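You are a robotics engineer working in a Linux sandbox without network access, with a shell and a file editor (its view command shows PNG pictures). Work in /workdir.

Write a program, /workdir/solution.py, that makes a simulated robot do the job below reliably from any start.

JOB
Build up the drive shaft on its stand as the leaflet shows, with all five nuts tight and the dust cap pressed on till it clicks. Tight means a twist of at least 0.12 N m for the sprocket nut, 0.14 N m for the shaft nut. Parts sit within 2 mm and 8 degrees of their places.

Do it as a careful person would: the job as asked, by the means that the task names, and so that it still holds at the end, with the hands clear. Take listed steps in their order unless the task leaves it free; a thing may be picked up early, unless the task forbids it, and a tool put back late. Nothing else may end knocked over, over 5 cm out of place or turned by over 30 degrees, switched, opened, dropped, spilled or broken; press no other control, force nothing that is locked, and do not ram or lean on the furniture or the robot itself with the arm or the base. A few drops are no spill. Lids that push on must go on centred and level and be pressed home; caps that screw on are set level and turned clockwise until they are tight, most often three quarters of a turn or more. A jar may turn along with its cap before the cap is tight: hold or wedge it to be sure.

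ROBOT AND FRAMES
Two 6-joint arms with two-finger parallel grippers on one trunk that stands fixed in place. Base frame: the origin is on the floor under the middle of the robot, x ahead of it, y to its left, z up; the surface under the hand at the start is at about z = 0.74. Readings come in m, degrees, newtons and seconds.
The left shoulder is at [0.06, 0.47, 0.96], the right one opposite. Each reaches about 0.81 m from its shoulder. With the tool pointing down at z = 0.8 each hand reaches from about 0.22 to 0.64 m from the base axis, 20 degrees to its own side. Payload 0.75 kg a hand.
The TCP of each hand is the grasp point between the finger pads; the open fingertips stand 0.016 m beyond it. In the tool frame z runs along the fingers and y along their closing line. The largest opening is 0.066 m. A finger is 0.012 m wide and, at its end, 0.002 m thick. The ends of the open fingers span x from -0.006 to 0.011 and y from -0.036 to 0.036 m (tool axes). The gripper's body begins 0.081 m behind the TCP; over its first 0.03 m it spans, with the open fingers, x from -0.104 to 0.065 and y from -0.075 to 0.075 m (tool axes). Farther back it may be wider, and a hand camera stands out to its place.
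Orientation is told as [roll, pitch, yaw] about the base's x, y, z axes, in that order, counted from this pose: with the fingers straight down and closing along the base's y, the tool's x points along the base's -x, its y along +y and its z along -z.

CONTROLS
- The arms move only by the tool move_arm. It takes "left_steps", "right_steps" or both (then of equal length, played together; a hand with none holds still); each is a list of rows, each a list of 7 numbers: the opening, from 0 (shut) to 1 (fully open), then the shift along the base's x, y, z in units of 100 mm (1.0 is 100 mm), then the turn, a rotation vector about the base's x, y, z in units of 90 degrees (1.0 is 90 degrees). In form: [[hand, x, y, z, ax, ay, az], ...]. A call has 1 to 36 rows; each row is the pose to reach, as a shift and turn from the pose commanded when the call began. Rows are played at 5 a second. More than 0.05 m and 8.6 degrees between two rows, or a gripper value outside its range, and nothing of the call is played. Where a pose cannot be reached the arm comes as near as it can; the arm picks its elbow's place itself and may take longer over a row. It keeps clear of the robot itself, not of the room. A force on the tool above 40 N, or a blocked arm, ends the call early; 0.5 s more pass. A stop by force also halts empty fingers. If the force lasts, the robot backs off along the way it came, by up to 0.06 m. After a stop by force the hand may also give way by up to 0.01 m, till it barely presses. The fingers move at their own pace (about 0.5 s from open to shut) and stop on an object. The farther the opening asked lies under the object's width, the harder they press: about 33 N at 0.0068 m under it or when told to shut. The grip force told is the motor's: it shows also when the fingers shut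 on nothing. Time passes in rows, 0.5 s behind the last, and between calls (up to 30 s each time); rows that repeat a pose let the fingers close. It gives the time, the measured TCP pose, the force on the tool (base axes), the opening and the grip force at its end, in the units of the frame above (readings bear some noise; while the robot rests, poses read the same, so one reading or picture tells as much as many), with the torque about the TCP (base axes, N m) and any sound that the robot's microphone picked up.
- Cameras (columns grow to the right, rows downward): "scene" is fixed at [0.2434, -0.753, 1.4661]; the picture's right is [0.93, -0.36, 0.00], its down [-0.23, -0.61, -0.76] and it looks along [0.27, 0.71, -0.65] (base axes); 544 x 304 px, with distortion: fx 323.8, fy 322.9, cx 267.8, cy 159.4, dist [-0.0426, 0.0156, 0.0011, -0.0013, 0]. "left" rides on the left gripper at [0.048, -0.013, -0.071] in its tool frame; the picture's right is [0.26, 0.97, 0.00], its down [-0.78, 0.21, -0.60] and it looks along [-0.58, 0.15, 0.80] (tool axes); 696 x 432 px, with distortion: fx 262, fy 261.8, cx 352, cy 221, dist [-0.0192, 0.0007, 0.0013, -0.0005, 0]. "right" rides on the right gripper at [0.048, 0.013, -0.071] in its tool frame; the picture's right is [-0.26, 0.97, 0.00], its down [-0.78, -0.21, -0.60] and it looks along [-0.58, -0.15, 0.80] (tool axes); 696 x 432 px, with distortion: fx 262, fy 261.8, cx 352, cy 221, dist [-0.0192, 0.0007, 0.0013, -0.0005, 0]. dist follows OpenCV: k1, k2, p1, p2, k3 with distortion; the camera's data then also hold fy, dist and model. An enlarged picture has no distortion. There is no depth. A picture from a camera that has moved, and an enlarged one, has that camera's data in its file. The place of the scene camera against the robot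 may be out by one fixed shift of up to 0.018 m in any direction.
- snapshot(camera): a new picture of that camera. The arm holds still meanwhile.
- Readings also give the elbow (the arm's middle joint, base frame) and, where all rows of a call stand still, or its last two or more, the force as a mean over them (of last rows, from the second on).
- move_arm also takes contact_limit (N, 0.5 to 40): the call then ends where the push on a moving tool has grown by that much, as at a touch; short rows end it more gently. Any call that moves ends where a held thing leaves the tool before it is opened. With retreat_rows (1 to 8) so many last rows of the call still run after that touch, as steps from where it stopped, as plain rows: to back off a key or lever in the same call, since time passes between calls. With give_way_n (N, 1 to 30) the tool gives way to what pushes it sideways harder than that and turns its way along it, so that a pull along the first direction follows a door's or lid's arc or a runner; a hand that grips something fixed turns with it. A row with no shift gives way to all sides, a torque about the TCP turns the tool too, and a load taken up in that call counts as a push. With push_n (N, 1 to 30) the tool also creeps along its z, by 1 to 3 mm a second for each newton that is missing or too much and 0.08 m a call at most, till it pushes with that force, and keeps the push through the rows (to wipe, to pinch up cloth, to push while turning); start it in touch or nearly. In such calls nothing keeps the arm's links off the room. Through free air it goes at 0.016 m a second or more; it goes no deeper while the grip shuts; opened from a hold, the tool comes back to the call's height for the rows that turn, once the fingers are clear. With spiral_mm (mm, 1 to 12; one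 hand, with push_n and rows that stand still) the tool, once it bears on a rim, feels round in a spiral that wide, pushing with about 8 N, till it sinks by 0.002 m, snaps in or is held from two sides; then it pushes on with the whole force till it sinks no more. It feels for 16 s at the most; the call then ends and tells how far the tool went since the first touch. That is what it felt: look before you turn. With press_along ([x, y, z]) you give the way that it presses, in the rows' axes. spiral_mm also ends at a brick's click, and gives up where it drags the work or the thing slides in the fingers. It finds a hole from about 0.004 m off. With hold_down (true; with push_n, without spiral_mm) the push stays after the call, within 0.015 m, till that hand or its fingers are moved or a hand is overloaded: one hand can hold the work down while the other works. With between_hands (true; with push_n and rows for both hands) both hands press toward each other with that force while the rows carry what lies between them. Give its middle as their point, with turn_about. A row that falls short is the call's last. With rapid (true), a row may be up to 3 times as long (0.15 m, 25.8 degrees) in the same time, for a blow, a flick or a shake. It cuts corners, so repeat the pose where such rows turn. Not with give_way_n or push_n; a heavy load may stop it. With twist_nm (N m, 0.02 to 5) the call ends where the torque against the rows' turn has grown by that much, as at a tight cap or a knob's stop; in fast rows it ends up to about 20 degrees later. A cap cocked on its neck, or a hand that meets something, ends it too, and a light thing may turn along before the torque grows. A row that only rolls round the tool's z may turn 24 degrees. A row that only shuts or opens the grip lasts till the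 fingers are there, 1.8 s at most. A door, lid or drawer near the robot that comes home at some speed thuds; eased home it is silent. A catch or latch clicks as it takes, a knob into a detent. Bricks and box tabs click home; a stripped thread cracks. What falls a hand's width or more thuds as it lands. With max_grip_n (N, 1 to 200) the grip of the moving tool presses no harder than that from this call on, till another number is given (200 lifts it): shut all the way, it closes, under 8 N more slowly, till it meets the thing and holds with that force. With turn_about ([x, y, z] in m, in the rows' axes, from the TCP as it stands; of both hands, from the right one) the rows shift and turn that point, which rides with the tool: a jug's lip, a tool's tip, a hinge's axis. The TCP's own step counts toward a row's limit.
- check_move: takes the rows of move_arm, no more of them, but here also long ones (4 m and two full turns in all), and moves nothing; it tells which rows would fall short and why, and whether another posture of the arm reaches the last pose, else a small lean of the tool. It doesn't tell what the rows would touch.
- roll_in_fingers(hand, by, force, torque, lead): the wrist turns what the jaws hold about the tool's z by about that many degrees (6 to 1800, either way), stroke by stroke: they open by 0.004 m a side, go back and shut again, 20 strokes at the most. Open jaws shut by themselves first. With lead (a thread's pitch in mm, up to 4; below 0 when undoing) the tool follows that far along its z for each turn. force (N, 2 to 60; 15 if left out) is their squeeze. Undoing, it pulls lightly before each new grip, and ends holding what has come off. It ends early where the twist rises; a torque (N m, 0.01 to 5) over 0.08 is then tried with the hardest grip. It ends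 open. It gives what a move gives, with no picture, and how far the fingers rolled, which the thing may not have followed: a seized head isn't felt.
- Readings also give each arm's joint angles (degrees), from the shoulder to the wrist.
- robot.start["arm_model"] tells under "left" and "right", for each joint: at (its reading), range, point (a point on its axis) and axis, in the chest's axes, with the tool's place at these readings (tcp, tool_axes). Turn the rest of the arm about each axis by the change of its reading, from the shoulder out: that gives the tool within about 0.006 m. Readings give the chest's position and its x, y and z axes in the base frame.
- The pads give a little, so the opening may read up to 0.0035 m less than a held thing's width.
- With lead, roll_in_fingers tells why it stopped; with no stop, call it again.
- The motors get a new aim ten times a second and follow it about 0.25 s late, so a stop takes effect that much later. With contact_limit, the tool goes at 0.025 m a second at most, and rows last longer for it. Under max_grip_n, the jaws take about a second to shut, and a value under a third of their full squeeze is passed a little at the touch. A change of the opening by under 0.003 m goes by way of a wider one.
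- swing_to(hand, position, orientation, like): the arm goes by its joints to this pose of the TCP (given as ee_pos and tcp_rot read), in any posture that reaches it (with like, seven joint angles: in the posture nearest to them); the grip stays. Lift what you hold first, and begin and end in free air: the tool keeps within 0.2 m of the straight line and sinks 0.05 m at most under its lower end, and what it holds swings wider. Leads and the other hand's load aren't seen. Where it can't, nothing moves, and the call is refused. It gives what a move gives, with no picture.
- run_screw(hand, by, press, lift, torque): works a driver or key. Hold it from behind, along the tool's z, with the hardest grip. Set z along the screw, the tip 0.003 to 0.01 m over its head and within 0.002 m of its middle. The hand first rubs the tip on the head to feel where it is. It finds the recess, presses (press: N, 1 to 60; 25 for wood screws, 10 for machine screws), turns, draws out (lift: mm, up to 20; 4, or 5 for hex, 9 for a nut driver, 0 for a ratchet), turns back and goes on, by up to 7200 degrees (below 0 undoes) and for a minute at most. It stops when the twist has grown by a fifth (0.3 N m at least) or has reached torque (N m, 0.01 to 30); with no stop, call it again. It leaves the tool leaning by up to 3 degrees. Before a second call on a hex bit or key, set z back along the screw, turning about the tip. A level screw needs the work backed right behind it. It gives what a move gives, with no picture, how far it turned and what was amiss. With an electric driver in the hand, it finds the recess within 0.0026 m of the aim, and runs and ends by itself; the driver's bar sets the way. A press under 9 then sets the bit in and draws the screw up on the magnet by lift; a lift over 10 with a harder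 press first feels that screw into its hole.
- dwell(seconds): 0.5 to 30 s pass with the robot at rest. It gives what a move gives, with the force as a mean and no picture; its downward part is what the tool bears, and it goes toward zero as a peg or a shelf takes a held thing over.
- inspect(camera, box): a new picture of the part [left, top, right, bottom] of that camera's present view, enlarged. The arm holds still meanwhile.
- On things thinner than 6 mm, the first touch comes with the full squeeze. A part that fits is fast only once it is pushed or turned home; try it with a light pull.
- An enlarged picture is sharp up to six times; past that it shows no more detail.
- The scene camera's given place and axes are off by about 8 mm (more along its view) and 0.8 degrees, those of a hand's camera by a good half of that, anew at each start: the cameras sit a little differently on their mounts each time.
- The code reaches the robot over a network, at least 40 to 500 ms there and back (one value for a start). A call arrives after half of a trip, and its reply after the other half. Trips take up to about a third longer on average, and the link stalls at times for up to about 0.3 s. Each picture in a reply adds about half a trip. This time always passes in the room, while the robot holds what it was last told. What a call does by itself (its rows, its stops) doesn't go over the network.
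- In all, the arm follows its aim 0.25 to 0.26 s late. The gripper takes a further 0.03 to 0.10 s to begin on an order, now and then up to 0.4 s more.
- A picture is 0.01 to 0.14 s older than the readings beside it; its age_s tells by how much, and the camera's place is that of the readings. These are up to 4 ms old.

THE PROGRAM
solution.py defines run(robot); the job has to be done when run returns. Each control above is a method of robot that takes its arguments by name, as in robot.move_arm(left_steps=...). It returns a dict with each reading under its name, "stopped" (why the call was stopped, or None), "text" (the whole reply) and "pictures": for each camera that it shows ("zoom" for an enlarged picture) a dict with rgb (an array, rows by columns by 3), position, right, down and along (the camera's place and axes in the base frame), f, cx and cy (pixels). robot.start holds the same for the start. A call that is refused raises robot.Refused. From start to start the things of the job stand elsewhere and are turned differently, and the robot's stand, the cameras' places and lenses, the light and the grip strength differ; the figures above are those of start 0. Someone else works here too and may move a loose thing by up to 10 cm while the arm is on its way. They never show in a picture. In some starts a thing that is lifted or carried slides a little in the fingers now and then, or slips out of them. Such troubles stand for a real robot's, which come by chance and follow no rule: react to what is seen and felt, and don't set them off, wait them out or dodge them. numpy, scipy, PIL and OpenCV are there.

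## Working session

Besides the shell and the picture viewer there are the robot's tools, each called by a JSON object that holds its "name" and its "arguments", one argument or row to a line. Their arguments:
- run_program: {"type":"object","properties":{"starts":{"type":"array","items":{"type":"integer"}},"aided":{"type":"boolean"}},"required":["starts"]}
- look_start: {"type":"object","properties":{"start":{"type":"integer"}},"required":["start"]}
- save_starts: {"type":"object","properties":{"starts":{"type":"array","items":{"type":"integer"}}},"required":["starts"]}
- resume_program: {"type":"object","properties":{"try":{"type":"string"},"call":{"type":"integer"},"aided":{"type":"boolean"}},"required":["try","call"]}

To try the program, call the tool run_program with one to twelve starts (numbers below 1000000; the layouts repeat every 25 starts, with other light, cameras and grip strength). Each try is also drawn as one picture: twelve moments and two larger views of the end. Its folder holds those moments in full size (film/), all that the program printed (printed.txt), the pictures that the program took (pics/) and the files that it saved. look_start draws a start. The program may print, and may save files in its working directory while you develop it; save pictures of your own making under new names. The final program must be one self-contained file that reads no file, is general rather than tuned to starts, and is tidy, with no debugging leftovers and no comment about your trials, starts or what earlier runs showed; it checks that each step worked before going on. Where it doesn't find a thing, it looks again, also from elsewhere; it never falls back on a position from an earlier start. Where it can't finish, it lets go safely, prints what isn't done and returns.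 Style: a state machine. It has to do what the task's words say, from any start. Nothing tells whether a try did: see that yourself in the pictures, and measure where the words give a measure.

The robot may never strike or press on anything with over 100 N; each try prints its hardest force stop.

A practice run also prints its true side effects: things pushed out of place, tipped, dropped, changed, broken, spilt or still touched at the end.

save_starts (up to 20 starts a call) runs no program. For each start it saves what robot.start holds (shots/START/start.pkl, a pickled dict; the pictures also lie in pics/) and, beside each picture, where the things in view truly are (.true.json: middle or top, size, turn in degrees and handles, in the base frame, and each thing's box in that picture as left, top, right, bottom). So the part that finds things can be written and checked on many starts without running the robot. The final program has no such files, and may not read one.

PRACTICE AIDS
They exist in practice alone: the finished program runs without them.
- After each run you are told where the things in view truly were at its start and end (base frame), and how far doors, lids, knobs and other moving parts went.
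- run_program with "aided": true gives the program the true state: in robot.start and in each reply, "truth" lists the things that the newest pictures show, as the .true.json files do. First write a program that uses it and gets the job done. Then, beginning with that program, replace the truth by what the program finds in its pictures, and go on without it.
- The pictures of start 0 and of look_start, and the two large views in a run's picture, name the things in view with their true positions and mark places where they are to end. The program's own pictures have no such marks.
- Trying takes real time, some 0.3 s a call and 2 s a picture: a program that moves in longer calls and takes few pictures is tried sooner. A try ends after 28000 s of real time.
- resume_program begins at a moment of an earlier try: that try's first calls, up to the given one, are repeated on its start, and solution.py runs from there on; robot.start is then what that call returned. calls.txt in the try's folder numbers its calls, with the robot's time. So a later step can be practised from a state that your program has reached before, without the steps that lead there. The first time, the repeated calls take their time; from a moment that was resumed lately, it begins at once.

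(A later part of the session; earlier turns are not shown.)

```bash
cd /workdir && cat src/j_plan.py src/i_cell.py
```

```text
# ----------------------------------------------------------------------------
# Choosing how to take a part and how to put it in its place
# ----------------------------------------------------------------------------

SHAFT_TIP, STUD_TOP, STUD_CIRCLE = 175.1 * MM, 153 * MM, 38 * MM
SHOULDER, MOUTHS = 154, {DISC: 74, SPROCKET_NUT: 153, WASHER: 175.1, SHAFT_NUT: 175.1, CAP: 166.5}
THREADS = {SPROCKET_NUT: 1.25 * MM, SHAFT_NUT: 1.75 * MM}
TURNS, FIRST_TURN = 6.0, 40 * DEG
APPROACH, HOVER = 35 * MM, 20 * MM
DETOUR = 2.0
NO_PLAN = (math.inf, None, None, None)
OVER = pose(turn([math.pi, 0, 0]))


@functools.lru_cache(maxsize=20000)
def grip_pose(floor, azimuth, lean):
    """The hand's pose in a part's frame: the pads lie along the part's wall and end just above floor."""
    sine = math.sin(lean)
    T = hand_pose([0, 0, 0], azimuth, lean) @ pose(None, [-2.2 * MM * sine, 0, 3 * MM * sine ** 8])
    return shifted(T, (floor + 1.3 * MM + 5 * MM * abs(sine) - T[2, 3]) * UP)


def drawn_back(T, by=APPROACH):
    """The hand raised within the plane between its fingers."""
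    return shifted(T, by * unit(UP - T[:3, 1] * T[2, 1]))


def withdrawn(T, by=APPROACH):
    return shifted(T, by * unit(UP - 2 * T[:3, 2]))


def turned_over(kind, T):
    return T @ shifted(OVER, kind.height * UP)


def strain(q):
    """How awkward a posture is: a stretched elbow, a straight wrist or joints near their stops."""
    return (max(0, 58 * DEG - q[2]) / (20 * DEG)) ** 2 + (max(0, 35 * DEG - q[4]) / (15 * DEG)) ** 2 \
        + (max(0, q[1] - 63 * DEG) / (5 * DEG)) ** 2 + (q[3] / (135 * DEG)) ** 4 + (q[5] / (155 * DEG)) ** 4


def strain_along(arm, poses, lenient=False):
    """The worst strain over poses that the arm passes in one go; infinite if it cannot."""
    joints = []
    for T in poses:
        joints.append(arm.model.easy_joints(T, lenient))
        if joints[-1] is None or np.abs(joints[-1] - joints[max(len(joints) - 2, 0)]).max() > 50 * DEG:
            return math.inf
    return max(strain(q) for q in joints)


def crowding(space, arm, T, gaps, lenient=False):
    """A cost for how near the hand at T comes to things; infinite if it comes too near."""
    slack = 1.5 * MM * lenient
    tips = space.clearance(carry(T, np.vstack([fingers_skin(gap) for gap in gaps])), 4 * MM)
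    q = arm.model.joints_for(T) if tips > 0.7 * MM - slack else None
    rest = 0 if q is None else space.room(arm, q, gaps[0], enough=20 * MM)[1]
    if rest < 4 * MM - slack:
        return math.inf
    return 0.6 * (1 - rest / (20 * MM)) + 1.5 * max(0, 1 - rest / (9 * MM)) + 2 * max(0, 1 - tips / (1.25 * MM))


def cheapest(options, cost_of, patience):
    """The best of the options (bound, item), whose true cost is bound + cost_of(item), as (cost, item)."""
    best = (math.inf, None)
    for bound, item in sorted(options, key=lambda option: option[0])[:patience]:
        if bound >= best[0]:
            break
        best = min(best, (bound + cost_of(item), item), key=lambda option: option[0])
    return best


class Take:
    """One way to take a part: the hand goes to approach in the part's frame, and then holds it with grip.

    The two differ where the part is thought of upside down, or where the closing fingers swing it round.
    """

    def __init__(self, arm, part, frame, grip, width, spare):
        self.arm, self.part, self.approach, self.grip, self.width = arm, part, frame @ grip, grip, width
        self.gaps = (width + 2 * spare, width + 5 * MM)
        self.lean = math.atan2(-grip[2, 0], -grip[2, 2])

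    @property
    def hand(self):
        return self.part.T @ self.approach

    def crowding(self, space, lenient=False):
        cost = 0.0
        for by in (0, 8 * MM, 20 * MM, APPROACH):
            if cost < math.inf:
                cost = max(cost, crowding(space, self.arm, drawn_back(self.hand, by), self.gaps, lenient))
        return cost


def takes(cell, part, leans, skews=(0,), lenient=False):
    """The ways to take a part that the arms can reach, with these leans against its axis: (cost, take).

    With a skew the fingers meet the part askew by that angle, and swing it round as they close.
    """
    kind, found = part.kind, []
    ends = [T for T in (part.T, turned_over(kind, part.T))[:1 + kind.reversible] if T[2, 2] > -0.4] or [part.T]
    for end, skew, azimuth in itertools.product(ends, np.array(skews) * DEG, np.arange(0, 360, 5 if lenient else 10) * DEG):
        T = turned_about(end, part.centre, skew * (UP if part.lying else end[:3, :3] @ along(azimuth)))
        width = (kind.width_at(azimuth) + 10 * MM * math.sin(abs(skew))) / math.cos(skew)
        lifts = kind.lifts + (0 if part.lying else kind.width / 2 * math.sin(abs(skew)))
        for lean in np.array(leans) * DEG:
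            hand = T @ grip_pose(kind.floor, azimuth, lean)
            for arm in cell.arms.values() if hand[2, 2] < -0.55 and abs(hand[2, 1]) < 0.65 else ():
                cost = strain_along(arm, [hand, drawn_back(hand)], lenient)
                if cost < math.inf:
                    cost += 2 * hand[2, 1] ** 2 + math.sin(lean) ** 6 + 1.5 * (hand[2, 0] > 0) + 6 * (width / kind.width - 1)
                    cost += 2 * sum(norm(difference(hand, other)[3:]) < 16 * DEG for other in part.shunned)
                    found += [(cost + lift / (4 * MM) + (spare < 5 * MM),
                               Take(arm, part, inv(part.T) @ T, grip_pose(kind.floor + lift, azimuth, lean), width, spare))
                              for lift in lifts for spare in (5.5 * MM, 3 * MM)]
    return found


class Seat:
    """Where a step of the leaflet puts its part, and the best ways to get it there.

    T is the part's pose when it is let go, final the height at which it ends. The part goes over a
    tip that is rise higher than T, and is closely guided from mouth above T on.
    """

    def __init__(self, cell, kind, height, stud=None, lenient=False):
        self.kind, self.final, self.lenient = kind, MAT_TOP + height * MM, lenient
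        self.T = shifted(cell.stand.T, (height * MM + TURNS * THREADS.get(kind, 0)) * UP)
        self.hub = cell.mounted(DISC_HUB if kind is DISC else SPROCKET_HUB)
        if self.hub:
            self.T = self.T @ pose(turn_z(wrap(heading(self.hub.T[:, 0]) - heading(self.T[:, 0]), math.pi)))
        if stud is not None:
            self.T = self.T @ pose(None, STUD_CIRCLE * along(stud * DEG))
        self.rise = MAT_TOP + (SHAFT_TIP if stud is None else STUD_TOP) - self.T[2, 3]
        self.mouth = MAT_TOP + MOUTHS.get(kind, SHOULDER) * MM - self.T[2, 3]
        self.twist = FIRST_TURN * (kind in THREADS)
        self.drops = np.array([0] if kind in THREADS or kind is CAP else [0, 1.5, 3, 4.5, 8, 13, 20, 28]) * MM
        self.keyed = bool(kind.period) and not kind.hexagonal
        self.space, self.known = cell.space(), {}

    def best(self, arm, grip):
        """The cost of mounting with this grip, the part's pose, and how far above it the part is let go."""
        azimuth = heading(grip[:, 1]) - math.pi / 2
        period = self.kind.period if self.keyed else 10 * DEG
        offset = wrap(azimuth, period) if self.keyed else 0.0
        key = (arm.hand, round(offset / DEG), *(grip[2] * [100, 100, 100, 2000]).round())
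            facings = offset + np.arange(-math.pi, math.pi - 0.01, period)
            self.known[key] = min(((*self.judge(arm, self.T @ pose(turn_z(facing - azimuth)) @ grip), facing)
                                   for facing in facings), key=lambda option: option[0])
        cost, drop, facing = self.known[key]
        return cost, self.T @ pose(turn_z(facing - azimuth)), drop

    def judge(self, arm, hand):
        """The cost of mounting with the hand ending at this pose, and how far above it the part is let go."""
        ends = [turned_about(hand, self.T[:3, 3], -angle * UP) for angle in np.unique(np.linspace(0, self.twist, 4))]
        way = [shifted(hand, share * (self.rise + HOVER) * UP) for share in (1, 0.67, 0.33)]
        gaps = (self.kind.width + 8 * MM, self.kind.width)
        for lenient in (False, True)[:1 + self.lenient]:
            cost = strain_along(arm, way + ends + [withdrawn(ends[-1], 0.6 * APPROACH)], lenient) + 4 * (hand[2, 0] > 0)
            for drop in self.drops[self.drops < 0.4 * self.rise] if cost < math.inf else ():
                near = max(crowding(self.space, arm, shifted(T, drop * UP), gaps, lenient) for T in ends)
                if near < math.inf:
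                    return cost + near + drop / (10 * MM) + 3 * lenient, drop
        return math.inf, 0.0


def direct_plan(cell, part, seat):
    """The best way to take a part from where it is straight to its seat: (cost, take)."""
    space = cell.space()
    options = [(cost + seat.best(take.arm, take.grip)[0], take) for cost, take in takes(cell, part, range(-50, 51, 5))]
    return cheapest(options, lambda take: take.crowding(space), 400)


def usable_takes(cell, part, space, count=6, lenient=False):
    """Ways to take a part at all: the best few of each arm that differ in their lean, as (cost, take)."""
    upright = part.T[2, 2] > 0.4 or part.kind.reversible and not part.lying
    leans = np.arange(-80, 81, 2.5 if lenient else 5) if upright else range(-180, 180, 5)
    skews = (0, -14, 14, -28, 28) if part.lying else (0, -7, 7, -14, 14) if lenient else (0,)
    options, chosen = takes(cell, part, leans, skews, lenient), []
    for arm in cell.arms.values():
        mine = [option for option in options if option[1].arm is arm]
        for _ in range(count):
            cost, take = cheapest(mine, lambda take: take.crowding(space, lenient), 4000 if lenient else 1500)
            if take is None:
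                break
            chosen.append((cost, take))
            mine = [option for option in mine if abs(option[1].lean - take.lean) > 12 * DEG]
    return sorted(chosen, key=lambda option: option[0])


def free_spots(cell, part, giver, seat):
    """Places on the mat with room for the part, handy for the giving arm and one that reaches the seat."""
    things = [each for each in cell.parts if each is not part and not each.mounted]
    taker = min(SIDES, key=lambda hand: norm(seat.T[:3, 3] - shoulder(hand)))
    spots, chosen, radius = [], [], part.kind.radius
    for x, y in itertools.product(np.arange(-0.2, 0.06, 0.01), np.arange(-0.32, 0.33, 0.01)):
        spot, beside = carry(cell.board, [x, y, 0]), np.abs(carry(inv(cell.stand.T) @ cell.board, [x, y, 0]))
        room = min([max(beside[0] - 0.06, beside[1] - 0.075)]
                   + [norm((each.centre - spot)[:2]) - each.kind.radius for each in things]) - radius
        if room > 0.012 and board_edge(x, y)[0] < -0.008 - 0.7 * radius:
            reach = [norm((spot - shoulder(hand))[:2]) for hand in (giver.hand, taker)]
            spots.append((sum((abs(each - 0.54) / 0.07) ** 2 for each in reach) + max(0, 0.05 - room) / 0.012, spot))
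    for cost, spot in sorted(spots, key=lambda each: each[0]):
        if len(chosen) < 10 and all(norm(spot - other) > 0.035 for _, other in chosen):
            chosen.append((0.25 * cost, spot))
    return chosen


def set_downs(kind, grip, lying):
    """How a part held with this grip can be put down at the origin: cost, its pose when let go, its pose at rest."""
    def grounded(R):
        return pose(R, -R @ kind.middle[:3, 3] * [1, 1, 0] - (kind.skin @ R[2]).min() * UP)

    hinge = unit(grip[:3, 1] * [1, 1, 0])
    rests = [turn(side * math.pi / 2 * hinge) for side in (-1, 1)] if lying else [np.eye(3)]
    tilts = (0, 10, -10, 16, -16) if kind.tall else (0, 10, -10, 20, -20, 28, -28)
    return [((tilt / 13) ** 2, grounded(turn(tilt * DEG * hinge) @ R), grounded(R)) for R in rests for tilt in tilts]


def stagings(space, take, spot, lying):
    """The best way to put the part down at a spot with this take: (cost, (pose when let go, pose at rest))."""
    options = []
    for cost, loose, rest in set_downs(take.part.kind, take.grip, lying):
        for spin in np.arange(0, 360, 15) * DEG if (loose @ take.grip)[2, 2] < -0.55 else ():
            place = pose(turn_z(spin), spot)
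            hand = place @ loose @ take.grip
            options.append((cost + strain_along(take.arm, [hand, drawn_back(hand)]), (place @ loose, place @ rest)))
    for _ in range(3):
        cost, poses = cheapest(options, lambda poses: crowding(space, take.arm, poses[0] @ take.grip, take.gaps), 60)
        if poses is None:
            return
        yield cost, poses
        options = [each for each in options if norm(difference(each[1][1], poses[1])[3:]) > 25 * DEG]


def staged_plan(cell, part, seat, may_lie=True, lenient=False):
    """A way to put a part down on the mat so that it can go on from there: (cost, take, let go, at rest)."""
    usable, was, beside = usable_takes(cell, part, cell.space(), 6, lenient), part.T, cell.space(without=part)
    spots = {arm: free_spots(cell, part, arm, seat) for arm in cell.arms.values()}
    best = NO_PLAN
    for lying in (False, True)[:1 + (may_lie and part.kind.tall and was[2, 2] < 0.4)]:
        options = [(cost + more + effort, take, poses) for cost, take in usable for more, spot in spots[take.arm]
                   for effort, poses in stagings(beside, take, spot, lying)]
        tried = []
        for cost, take, (loose, rest) in sorted(options, key=lambda option: option[0]):
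            if cost + DETOUR + 1.5 > best[0] or len(tried) >= (5 if best[1] else 24):
                break
            if all(norm(difference(rest, T) * np.r_[[1.0] * 3, [0.03 * (lying or bool(part.kind.period))] * 3]) > 0.01
                   for T in tried):
                tried.append(rest)
                part.T = rest
                onward = direct_plan(cell, part, seat)[0]
                if lying and onward > 6:
                    onward = min(onward, staged_plan(cell, part, seat, False)[0])
                part.T = was
                best = min(best, (cost + DETOUR + onward, take, loose, rest), key=lambda plan: plan[0])
        if best[0] < 9:
            break
    return best if best[1] or lenient or not may_lie else staged_plan(cell, part, seat, lenient=True)


def moving_aside(cell, part):
    """A plan that puts a part which is needed later on a handy place."""
    return staged_plan(cell, part, Seat(cell, *next(step for step in LEAFLET if step[0] is part.kind)))


def shadowed(cell, part):
    """Whether the finished shaft would keep the hands from a loose part."""
    stack = [each for kind, height, *stud in LEAFLET if not stud
             for each in obstacles_of(kind.shape, shifted(cell.stand.T, height * MM * UP))]
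    return norm(part.centre - cell.stand.point(0)) < 0.22 and not any(
        cost < 4 for cost, _ in usable_takes(cell, part, Space(cell.fixtures() + stack), 1))


def plan_step(cell, seat):
    """What to take next: (cost, take, and the part's poses on the mat if it is to be put down there).

    That is mostly the seat's own part; it is another one if that is in the way, or would soon be out of reach.
    """
    loose = [part for part in cell.parts if not part.mounted]
    parts = [part for part in loose if part.kind is seat.kind]
    for part in loose if seat.kind.radius > 30 * MM else ():
        if part not in parts and not part.vetted:
            part.vetted = not shadowed(cell, part)
            plan = NO_PLAN if part.vetted else moving_aside(cell, part)
            if plan[1]:
                return plan
    best = (*min((direct_plan(cell, part, seat) for part in parts), key=lambda plan: plan[0]), None, None)
    for part in parts:
        if best[0] > DETOUR + 2.5 and best[2] is None:
            best = min(best, staged_plan(cell, part, seat), key=lambda plan: plan[0])
    for part, other in itertools.product(parts, loose):
        if best[1] is None and other is not part and norm(other.centre - part.centre) < 0.16 \
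                and usable_takes(cell, part, cell.space(without=other), 1):
            best = moving_aside(cell, other)
    return best


class Strokes:
    """How a hand turns a nut: its pose where a stroke begins, the stroke's span, and the least height it may go to."""

    def __init__(self, arm, kind, axis, azimuth, lean, span, lowest):
        self.arm, self.kind, self.axis, self.span, self.lowest = arm, kind, axis, span, lowest
        self.azimuth, self.lean = azimuth, lean

    def hand(self, turned, height):
        """The hand's pose so far into a stroke, on a nut at this height."""
        nut = pose(None, [*self.axis[:2], max(height, self.lowest)])
        return nut @ grip_pose(self.kind.floor, self.azimuth - turned, self.lean)


def plan_strokes(cell, nut, final):
    """The easiest strokes that take a nut down to its final height."""
    kind, space, best = nut.kind, cell.space(without=nut), (math.inf, None)
    gaps, step = (kind.width + 12 * MM, kind.width), 5 * DEG
    lifts = np.array([0, 3, 6, 8, 10] if kind.tall else [0, 2]) * MM
    for arm, lean, lift in itertools.product(cell.arms.values(), np.array([20, 25, 30, 35, 39, 42, 45, 50]) * DEG, lifts):
        if lift / (4 * MM) > best[0]:
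            continue
        first = heading(nut.centre - shoulder(arm.hand)) + 90 * DEG
        whole, costs = Strokes(arm, kind, nut.centre, first, lean, math.pi, final + lift), []
        for turned in np.arange(37) * step:
            low, high = whole.hand(turned, final), whole.hand(turned, nut.T[2, 3])
            cost = strain_along(arm, [low, high])
            costs.append(cost + crowding(space, arm, low, gaps) if cost < math.inf else cost)
        for span, extra in ((120 * DEG, 0.0), (60 * DEG, 1.5)):
            count = round(span / step) + 1
            for k in range(len(costs) - count + 1):
                cost = max(costs[k:k + count]) + extra + lift / (4 * MM) + (lean / (45 * DEG)) ** 4
                if cost < best[0]:
                    best = (cost, Strokes(arm, kind, nut.centre, first - k * step, lean, span, final + lift))
    return best


# ----------------------------------------------------------------------------
# What is known of the workplace, and moving about in it
# ----------------------------------------------------------------------------

class Kind:
    """A sort of part. Fingers take it across width, with their ends above floor or by one of the lifts higher (mm).

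    period is the turn after which it is the same (None if round), alike the one after which it
    looks much the same; reversible says that either end may be up.
    """

    def __init__(self, name, shape, hue, width, floor, lifts=(0, 2), period=None, alike=None, reversible=False):
        self.name, self.shape, self.hue, self.reversible = name, shape, hue, reversible
        self.width, self.floor, self.lifts = width * MM, floor * MM, np.array(lifts) * MM
        self.period, self.alike = period and period * DEG, period and (alike or period) * DEG
        self.skin = skin_of(shape)
        self.height, self.radius = self.skin[:, 2].max(), np.hypot(*self.skin[:, :2].T).max()
        self.middle = pose(None, self.height / 2 * UP)
        self.hexagonal, self.tall = period == 60, self.height > 1.3 * self.radius

    def width_at(self, azimuth):
        """Its width between fingers that close across this direction."""
        if not self.hexagonal:
            return self.width
        return self.width * math.cos(wrap(azimuth, self.period)) / math.cos(30 * DEG)


BEARING = Kind("ball bearing", bearing_shape(), "red", 40, 0, reversible=True)
SHORT_SPACER = Kind("short spacer", ring_shape(12.5, 12, 8.8, 0.5, 0.8), "grey", 25, 0, reversible=True)
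LONG_SPACER = Kind("long spacer", ring_shape(12.5, 22, 8.8, 0.5, 0.8), "purple", 25, 5, (0, 5), reversible=True)
DISC_HUB = Kind("red disc hub", hub_shape(37, 31, 3, 13.5, 1.2), "red", 28, 7.5, period=180, alike=90)
DISC = Kind("brake disc", disc_shape(), "grey", 46, 3, period=90, alike=30)
CLAMP = Kind("clamp plate", clamp_shape(), "gold", 25.2, 2.5)
SPROCKET_HUB = Kind("blue sprocket hub", hub_shape(47, 38, 4, 21, 1), "blue", 28, 7.5, period=180, alike=90)
SPROCKET = Kind("chain sprocket", sprocket_shape(), "grey", 46, 3, period=90, alike=45)
SPROCKET_NUT = Kind("sprocket nut", nut_shape(17, 24.8, 4.32, 5.0), "gold", 17, 10, (0, 3, 6), period=60)
WASHER = Kind("shaft washer", ring_shape(17, 3, 6.4, 0.4, 0), "grey", 34, -4, (0,), reversible=True)
SHAFT_NUT = Kind("shaft nut", nut_shape(19.05, 9.5, 6.33), "grey", 19, 0, period=60, reversible=True)
CAP = Kind("dust cap", cap_shape(), "grey", 28, 6, (0, 4))

# The leaflet's steps: the part, the height at which it ends (mm) and, for a sprocket nut, the direction of its stud
LEAFLET = [(BEARING, 28), (SHORT_SPACER, 40), (DISC_HUB, 52), (DISC, 59), (CLAMP, 74), (LONG_SPACER, 86),
           (BEARING, 108), (SHORT_SPACER, 120), (SPROCKET_HUB, 132), (SPROCKET, 139),
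           *((SPROCKET_NUT, 142, stud) for stud in (0, 180, 90, 270)), (WASHER, 154), (SHAFT_NUT, 157), (CAP, 158.3)]

BOARD = np.array([[-0.21, -0.36, -0.011], [0.13, 0.36, 0.0]])
TABLE_EDGE, LEAFLET_FOOT = -0.248, 0.183
STICK, STICKS = stick_shape(), [pose(None, [-0.16, y, 0]) for y in (-0.181, -0.159)]
OUTLOOKS = [(0.30, 0.10, 1.0, -20, 0), (0.30, 0.16, 1.03, -30, 5), (0.28, 0.04, 1.0, -5, 0)]
GAUGING = [(-65, 30, 0.21, 0, 0), (-80, 15, 0.32, -10, 20), (-50, 45, 0.28, -60, 0),
           (-25, 30, 0.33, 60, 15), (-5, 20, 0.21, -10, 15)]


class Part:
    def __init__(self, kind, T):
        self.kind, self.T, self.mounted = kind, T, False
        self.shunned, self.vetted = [], False

    @property
    def centre(self):
        return carry(self.T, self.kind.height / 2 * UP)

    @property
    def lying(self):
        return bool(abs(self.T[2, 2]) < 0.4)

    def overlaps(self, other):
        radii = sorted([self.kind.radius, other.kind.radius])
        return norm(self.centre - other.centre) < max(0.75 * sum(radii), radii[1])


class Cell:
    def __init__(self, robot):
        self.robot = robot
        self.arms = {hand: Arm(robot, hand) for hand in SIDES}
        self.stand = Stand(self.arms)
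        self.board, self.parts, self.doubted = None, [], []

    def other(self, arm):
        return next(other for other in self.arms.values() if other is not arm)

    def missing(self):
        """The kinds of the parts whose places are not known."""
        kinds = [step[0] for step in LEAFLET]
        for part in self.parts:
            kinds.remove(part.kind)
        return kinds

    def mounted(self, kind):
        return next((part for part in self.parts if part.kind is kind and part.mounted), None)

    def fixtures(self):
        stand, board = self.stand.T, self.board
        leaflet = board @ pose(turn_y(15 * DEG), [LEAFLET_FOOT, 0, TABLE_TOP - MAT_TOP])
        return [box([-1, -2, 0], [2, 2, TABLE_TOP]), box([-1, -1, 0], [0.19, 1, 0.84]), box(*BOARD, board),
                box([0, -0.33, 0], [0.2, 0.28, 0.35], leaflet), box([-1, 0.66, -1], [1, 1, 1], board),
                *(rod(shoulder(hand) - 0.2 * UP, shoulder(hand), 0.09) for hand in SIDES),
                *(obstacles_of(STICK, board @ T)[0] for T in STICKS),
                *obstacles_of(PLATE, stand), *obstacles_of(SHAFT, stand)]

    def at_rest(self, without=None):
        return [part for part in self.parts
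                if part is not without and not any(arm.held is part for arm in self.arms.values())]

    def space(self, arm=None, without=None):
        """The obstacles: the fixtures, the parts but one, and the arm that is not this one."""
        obstacles = self.fixtures() + (arm_obstacles(self.other(arm)) if arm else [])
        return Space(obstacles + [each for part in self.at_rest(without) for each in obstacles_of(part.kind.shape, part.T)])

    def scenery(self, without=None):
        """The stand and the parts at rest as bodies that only hide others."""
        rest = Frame(np.eye(4))
        bodies = [Body(shape, rest, self.stand.T, False, 0.7 * MM) for shape in (PLATE, SHAFT)]
        return bodies + [Body(part.kind.shape, rest, part.T, False, 0.7 * MM) for part in self.at_rest(without)]

    def travel(self, arm, T, gap=None):
        goal = arm.joints_for(T)
        load = carry(arm.hold, arm.held.kind.skin) if arm.held else None
        self.park(self.other(arm))
        way = find_way(self.space(arm), arm, goal, load)
        if way is None:
            raise Trouble(f"no clear way for the {arm.hand} arm")
        if gap is not None:
            arm.opening = min(gap / FULL_OPENING, 1.0)
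        arm.follow(arm.sweep(way))

    def parked(self, arm):
        return norm(arm.T[:3, 3] - own_side(arm, *PARKING)[:3, 3]) < 0.04

    def park(self, arm):
        if not self.parked(arm):
            way = find_way(self.space(arm), arm, arm.joints_for(own_side(arm, *PARKING)))
            if way is None:
                raise Trouble(f"the {arm.hand} arm cannot draw back")
            arm.follow(arm.sweep(way))


PARKING = (0.29, 0.47, 1.05, 0, 0)


def own_side(arm, x, y, z, azimuth, lean):
    """A pose given for the left hand (angles in degrees), mirrored for the right one."""
    side = SIDES[arm.hand]
    return hand_pose([x, y * side, z], azimuth * side * DEG, lean * DEG)


def gauging_pose(arm, stand, azimuth, dip, distance, roll, raised):
    side = SIDES[arm.hand]
    return viewing_pose(arm, stand.point(0.07), azimuth * side * DEG, dip * DEG, distance, roll * side * DEG, raised * DEG)


def ready_arm(arm):
    """Takes an arm to its parking place and measures how its camera sits, against one background or another."""
    for azimuth, lean in ((0, 0), (-40, 0), (-20, 25), (0, 0)):
        arm.follow(arm.sweep([arm.joints_for(own_side(arm, *PARKING[:3], azimuth, lean))]))
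        if arm.measure_mount():
            return
    raise Trouble(f"the {arm.hand} camera does not make out the fingers")


def gauge_arm(cell, arm):
    """Finds the stand with one arm's camera and measures that arm's errors on it."""
    stand = cell.stand
    for outlook in OUTLOOKS:
        arm.follow(arm.sweep([arm.joints_for(own_side(arm, *outlook))]))
        view = arm.look()
        if stand.sight(view, 25 * MM, pose(None, spot_plate(view))):
            break
    else:
        raise Trouble(f"the {arm.hand} camera does not find the stand")
    cell.board, count = stand.T, 0
    for azimuth, *rest in GAUGING + [(azimuth + 7, *rest) for azimuth, *rest in GAUGING]:
        if count < len(GAUGING):
            cell.travel(arm, gauging_pose(arm, stand, azimuth, *rest))
            count += stand.sight(arm.look(stand.point(0.07), 0.125), 20 * MM if count < 2 else 8 * MM)
    cell.board = stand.T
    cell.park(arm)
    if count < len(GAUGING) - 1:
        raise Trouble(f"the {arm.hand} camera sees too little of the stand")
```

```bash
cd /workdir && cat src/l_survey.py src/g_stand.py dev/wrap.py; cat dev/mk.sh dev/ed.py
```

```text
# ----------------------------------------------------------------------------
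# Looking over the table
# ----------------------------------------------------------------------------

SURVEY_RADIUS = 0.11


def table_spots(cell, middle=None, radius=None):
    """Points over the table where a part may lie, all or those near a middle."""
    ahead, aside = (0.17, 0.41) if middle is None else (0.25, 0.52)
    grid = np.array(list(itertools.product(np.arange(-0.24, ahead, 0.025), np.arange(-0.5, 0.51, 0.025), [0.005])))
    grid = grid[(np.abs(grid[:, 1]) < aside) & ((grid[:, 0] < 0.17) | (np.abs(grid[:, 1]) > 0.3))]
    spots = carry(cell.board, grid)
    local = np.abs(carry(inv(cell.stand.T), spots))
    spots = spots[(local[:, 0] > 0.07) | (local[:, 1] > 0.085)]
    return spots if middle is None else spots[np.linalg.norm((spots - middle)[:, :2], axis=1) < radius]


def lookouts(cell, spots, twist):
    """Poses from which a hand's camera can look at the spots: arm, pose, target and the spots shown."""
    space, scenery, targets, found = cell.space(), cell.scenery(), [], []
    for spot in sorted(spots, key=lambda spot: norm(spot - spots.mean(0))):
        if all(norm(spot - target) > 0.09 for target in targets):
            targets.append(spot)
    for arm, target, dip, swung in itertools.product(cell.arms.values(), targets, (55, 72), (-25, 25)):
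        azimuth = heading(target - shoulder(arm.hand)) + swung * DEG + twist
        T = viewing_pose(arm, target, azimuth, dip * DEG, 0.33, 0, 22 * DEG)
        q = arm.model.easy_joints(T)
        if q is not None and min(space.room(arm, q, FULL_OPENING)) > 0.035:
            wide, box = arm.window(T, target, SURVEY_RADIUS)
            pixels, eye = wide.project(spots), wide.T[:3, 3]
            border = 0.025 * wide.scale_at(target)
            shown = ((pixels > box[:2] + border) & (pixels < box[2:] - border)).all(1)
            for shift in 0.015 * np.array([[1, 0, 0], [-0.5, 0.87, 0], [-0.5, -0.87, 0]]):
                shown[shown] = in_sight(spots[shown] + shift, eye, scenery + arm.fingers(wide.frame, gap=FULL_OPENING))
            found.append((arm, T, target, shown))
    return found


def survey(cell, spots, twist=0.0):
    """Pictures that show each of the spots twice, as far as that can be done."""
    options, need, chosen, views = lookouts(cell, spots, twist), np.full(len(spots), 1.0), [], []
    while options and len(chosen) < 14:
        best = max(range(len(options)), key=lambda k: need[options[k][3]].sum())
        if len(chosen) > 1 and need[options[best][3]].sum() < 3.5:
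            break
        chosen.append(options.pop(best))
        need[chosen[-1][3]] = np.where(need[chosen[-1][3]] == 1, 0.3, 0)
    for arm in sorted(cell.arms.values(), key=cell.parked):
        mine = [option for option in chosen if option[0] is arm]
        while mine:
            nearest = min(range(len(mine)), key=lambda k: np.abs(arm.joints_for(mine[k][1]) - arm.q).max())
            _, T, target, _ = mine.pop(nearest)
            cell.travel(arm, T, FULL_OPENING)
            views.append(arm.look(target, SURVEY_RADIUS))
    return views


# ----------------------------------------------------------------------------
# The stand, which also serves as the gauge on which both arms are calibrated
# ----------------------------------------------------------------------------

TABLE_TOP, MAT_TOP = 0.740, 0.751
PLATE, SHAFT = plate_shape(), shaft_shape()


def plan_view(view, low, high, height, cell):
    """The picture laid flat on a level: its colours, which cells it shows, and the cells' places."""
    x, y = np.meshgrid(np.arange(low[0], high[0], cell), np.arange(low[1], high[1], cell), indexing="ij")
    places = np.dstack([x, y, np.full(x.shape, height)])
    pixels = view.project(places)
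    ahead = (places - view.T[:3, 3]) @ view.T[:3, 2] > 0.05
    return view.sample(view.rgb, pixels).astype(np.float32), view.inside(pixels) & ahead, places


def spot_plate(view):
    """Where the picture shows a blue patch of the plate's size."""
    cell = 4 * MM
    colours, shown, places = plan_view(view, (0.25, -0.35), (0.8, 0.4), MAT_TOP + 16 * MM, cell)
    red, green, blue = np.moveaxis(colours, -1, 0)
    bluish = (shown & (blue > 1.12 * green) & (blue > 1.45 * red)).astype(np.float32)
    inner = cv2.blur(bluish, (round(0.15 / cell), round(0.12 / cell)))
    outer = cv2.blur(bluish, (round(0.21 / cell), round(0.18 / cell)))
    score = cv2.GaussianBlur(1.5 * inner - outer, (0, 0), 2)
    return places[np.unravel_index(score.argmax(), score.shape)] * [1, 1, 0] + MAT_TOP * UP


class Stand:
    """The stand's pose (its foot on the mat), and the hands' poses as sighted against it."""

    def __init__(self, arms):
        self.arms, self.T, self.sightings = arms, None, []

    def point(self, height):
        return self.T[:3, 3] + height * UP

    def sight(self, view, doubt, guess=None):
        """Fits the view to the stand; doubt is how far off the stand may appear. Tells whether it was seen."""
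        stand, hand = self.T if guess is None else guess, view.frame.T
        centre = stand[:3, 3] + 0.03 * UP
        results = []
        for spin in (0, -1, 1) if doubt > 10 * MM else (0,):
            frame = Frame(pose(stand[:3, :3], centre), doubt, doubt / 0.25)
            frame.T = nudged(frame.T, np.array([0, 0, 0, 0, 0, spin * doubt / 0.25]))
            bodies = plate, shaft = [Body(shape, frame, pose(None, -0.03 * UP)) for shape in (PLATE, SHAFT)]
            shaft.matched = False
            fit([view], bodies, np.geomspace(max(doubt, 4 * MM), 2 * MM, 5))
            shaft.matched = True
            fit([view], bodies, np.array([6, 3, 1.5, 0.8, 0.8]) * MM)
            results.append((min(agreement([view], body, bodies, 0.4 * MM)[0] for body in (plate, shaft)), frame))
        score, frame = max(results, key=lambda result: result[0])
        if score > 0.25:
            seen = frame.T @ pose(None, -0.03 * UP)
            self.T = pose(turn_z(heading(seen[:, 0])), [*seen[:2, 3], MAT_TOP]) if self.T is None else self.T
            lever = np.eye(6)
            lever[:3, 3:] = -skew(hand[:3, 3] - frame.T[:3, 3])
            covariance = 2 * lever @ frame.covariance @ lever.T + np.diag([0.4 * MM] * 3 + [0.1 * DEG] * 3) ** 2
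            self.sightings.append((view.arm, view.q, inv(seen) @ hand, np.linalg.inv(np.linalg.cholesky(covariance))))
            self.calibrate()
        note("sight", view.arm.hand, score)  # dev
        return score > 0.25

    def calibrate(self):
        """Finds the arms' errors and the stand's place that explain all sightings best."""
        arms = list(self.arms.values())

        def unpack(x):
            models = {arm: ArmModel(arm.hand, x[18 * k:18 * k + 18] * ArmModel.SPREAD) for k, arm in enumerate(arms)}
            return models, pose(turn_z(x[-1] * 5 * DEG), [*x[-3:-1] * 0.1, MAT_TOP])

        def misses(x):
            models, stand = unpack(x)
            rows = [weight @ difference(stand @ seen, models[arm].hand_at(q))
                    for arm, q, seen, weight in self.sightings]
            return np.concatenate([row / (1 + row @ row / 25) ** 0.25 for row in rows] + [x[:-3], 0.2 * x[-1:]])

        x = np.r_[np.concatenate([arm.model.errors / ArmModel.SPREAD for arm in arms]),
                  self.T[:2, 3] / 0.1, heading(self.T[:, 0]) / (5 * DEG)]
        models, self.T = unpack(least_squares(misses, x, max_nfev=8, ftol=1e-3).x)
        for arm in arms:
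            arm.model = models[arm]


# ---- dev hooks
import pickle, time, os, io, traceback, resource
np.set_printoptions(precision=1,suppress=True,linewidth=200)
U=np.array([1e3,1e3,1e3,57.3,57.3,57.3])
class Dev: n=0; t=0.0; truth=None; true_stand=None; log=None; t0=time.time(); job=None; shown=0; views=[]
def fmt(a):
    if isinstance(a,(float,np.floating)): return '%.2f'%a
    if isinstance(a,np.ndarray): return '['+' '.join('%.1f'%x for x in a.ravel())+']'
    return str(a)
def note(*args):
    if Dev.log is None: Dev.log=open('log.txt','w')
    Dev.log.write('%d %.0fs '%(Dev.n,Dev.t)+' '.join(fmt(a) for a in args)+'\n'); Dev.log.flush()
class Spy:
    def __init__(s,robot): s.r=robot; s.start=robot.start; s.Refused=robot.Refused; s.see(robot.start)
    def see(s,r):
        Dev.t=r.get('time_s',Dev.t); t=r.get('truth')
        if t is not None: Dev.truth=t['things'] if isinstance(t,dict) else t
    def __getattr__(s,name):
        def call(**k):
            Dev.n+=1
            r=getattr(s.r,name)(**k); s.see(r)
            if r.get('heard'): note('HEARD',r['heard'])
            if r.get('stopped'): note('STOPPED',r['stopped'])
            return r
        return call
def judge(cell,kind,T):
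    if not Dev.truth or Dev.true_stand is None: return ''
    c=(T@kind.middle)[:3,3]-cell.board[:3,3]+Dev.true_stand
    ts=[t for t in Dev.truth if t['name']==kind.name]
    if not ts: return 'no-truth'
    t=min(ts,key=lambda t:norm(np.array(t['centre'])-c)); tilt=math.acos(min(1,abs(T[2,2])))/DEG
    yaw='' if not kind.period or t['tilt']>45 else ' yaw%+.0f'%(wrap(heading(T[:,0])-(t['yaw']+(90 if 'hub' in kind.name or 'nut' in kind.name else 0))*DEG,kind.period)/DEG)
    return 'err'+fmt((c-t['centre'])*1e3)+' tilt %.0f/%d'%(tilt,t['tilt'])+yaw
def pack(v,**k):
    p={x:y for x,y in v.picture.items() if x!='rgb'}
    return dict(hand=v.arm.hand,q=v.q,T=v.frame.T,mount=v.offset,gap=v.arm.gap,pic=p,n=Dev.n,**k)
def show(tag,view,kind,T,score):
    c=Dev.job.cell
    with open('views.pkl','ab') as f: pickle.dump(pack(view,tag=tag,kind=kind.name,found=T,score=score,stand=c.stand.T,board=c.board,held=view.arm.held and c.parts.index(view.arm.held),hold=view.arm.hold,parts=[(p.kind.name,p.T,p.mounted) for p in c.parts],truth=Dev.truth),f)
    if score<0.45 and Dev.shown<40:
        Dev.shown+=1; im=view.rgb.copy(); b=Body(kind.shape,Frame(T))
        for p in visible_edges(view,b,[b])[1]: cv2.circle(im,tuple(int(round(x*16)) for x in p),14,(255,0,255),-1,cv2.LINE_AA,4)
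        cv2.imwrite('o_%04d_%s.jpg'%(Dev.n,tag),im[...,::-1])
def peek(cell,arm,seat):
    if seat.kind is SPROCKET_NUT or cell.mounted(SPROCKET): return
    centre=cell.stand.point(0.16); view=arm.look(centre,0.035)
    group=[(SHAFT,cell.stand.T,True)]+[(p.kind.shape,p.T,False) for p in cell.parts if p.mounted]
    hiding=[Body(arm.held.kind.shape,Frame(arm.T@arm.hold),None,False,1.0*MM)]
    score,moved=fit_group(view,group,hiding,centre,1.5*MM,(0,)); b=Body(SHAFT,Frame(moved@cell.stand.T))
    note('peek',score,agreement([view],b,[b]+hiding)[1],(carry(moved,centre)-centre)*1e3,heading(moved[:,0])/DEG)
    show('peek',view,seat.kind,arm.T@arm.hold,1.0)
class Pick(pickle.Pickler):
    def persistent_id(s,o):
        if isinstance(o,Spy): return ('robot',)
        if isinstance(o,Kind): return ('kind',o.name)
        if isinstance(o,type) and globals().get(o.__name__) is o: return ('class',o.__name__)
        if isinstance(o,type) and o.__name__=='Refused': return ('refused',)
        if isinstance(o,BaseException): return ('none',)
        if isinstance(o,np.ndarray) and o.ndim==3 and o.dtype==np.uint8: return ('rgb',o.shape)
def unpick(data,robot):
    class Un(pickle.Unpickler):
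        def persistent_load(s,p):
            if p[0]=='kind': return next(st[0] for st in LEAFLET if st[0].name==p[1])
            return robot if p[0]=='robot' else globals()[p[1]] if p[0]=='class' else getattr(robot,'Refused',Trouble) if p[0]=='refused' else np.zeros(p[1],np.uint8) if p[0]=='rgb' else None
    return Un(io.BytesIO(data)).load()
def records(path):
    out=[]
    with open(path,'rb') as f:
        while f.peek(1): out.append(pickle.load(f))
    return out
def enter(job,state):
    Dev.job=job
    if Dev.t>LIMIT: raise RuntimeError('dev time limit')
    note('==',state.__name__,job.done,'real %.0f cpu %.0f rss %d'%(time.time()-Dev.t0,time.process_time(),resource.getrusage(0).ru_maxrss//1024))
    if state.__name__ in ('plan','pick','carry','screw','align','check','mount'):
        known=job.seat and job.seat.known
        if job.seat: job.seat.known={}
        b=io.BytesIO(); Pick(b).dump(job)
        if job.seat: job.seat.known=known
        with open('states.pkl','ab') as f: pickle.dump((Dev.n,state.__name__,job.done,Dev.true_stand,b.getvalue()),f)
def blame(trouble):
    note('TROUBLE',type(trouble).__name__,trouble,'@',' '.join('%s:%d'%(f.name,f.lineno) for f in traceback.extract_tb(trouble.__traceback__)[1:]))
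RESUME=None; UNTIL=None; LIMIT=2300
def run(robot):
    robot=Spy(robot)
    try:
        if RESUME:
            Dev.n,name,_,Dev.true_stand,data=[r for r in records(RESUME[0]+'/states.pkl') if r[:2]==RESUME[1:]][0]
            job=unpick(data,robot); job.calibrate=getattr(job,name)
        else:
            w=[t['centre'] for t in Dev.truth or [] if 'washer' in t['name']]
            Dev.true_stand=np.array([w[0][0]+.16,w[0][1]+.17,.751]) if w else None
            job=Job(robot)
        if UNTIL:
            plan=job.plan; job.plan=functools.wraps(plan)(lambda: None if job.done>=UNTIL else plan()); Pick.persistent_id=(lambda old: lambda s,o: ('none',) if getattr(o,'__wrapped__',None) else old(s,o))(Pick.persistent_id)
        job.run()
    except Exception:
        note('CRASH',traceback.format_exc()); print('CRASH',traceback.format_exc()[-400:])
    note('END real %.0f cpu %.0f'%(time.time()-Dev.t0,time.process_time()))
#!/bin/sh
# dev/mk.sh [extra files]: with extras a dev build, without them the final program
cd /workdir
if [ $# -gt 0 ]; then cat src/[a-z]_*.py "$@" > solution.py; else cat src/[a-z]_*.py | grep -v '# dev$' > solution.py; fi
python3 -m py_compile solution.py
def sub(path,a,b,n=1):
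    path='/workdir/'+path; s=open(path).read(); assert a in s,(path,a); open(path,'w').write(s.replace(a,b,n))
def between(path,a,b,new):
    path='/workdir/'+path; s=open(path).read(); i=s.index(a); j=s.index(b,i) if b else len(s); open(path,'w').write(s[:i]+new+s[j:])
```

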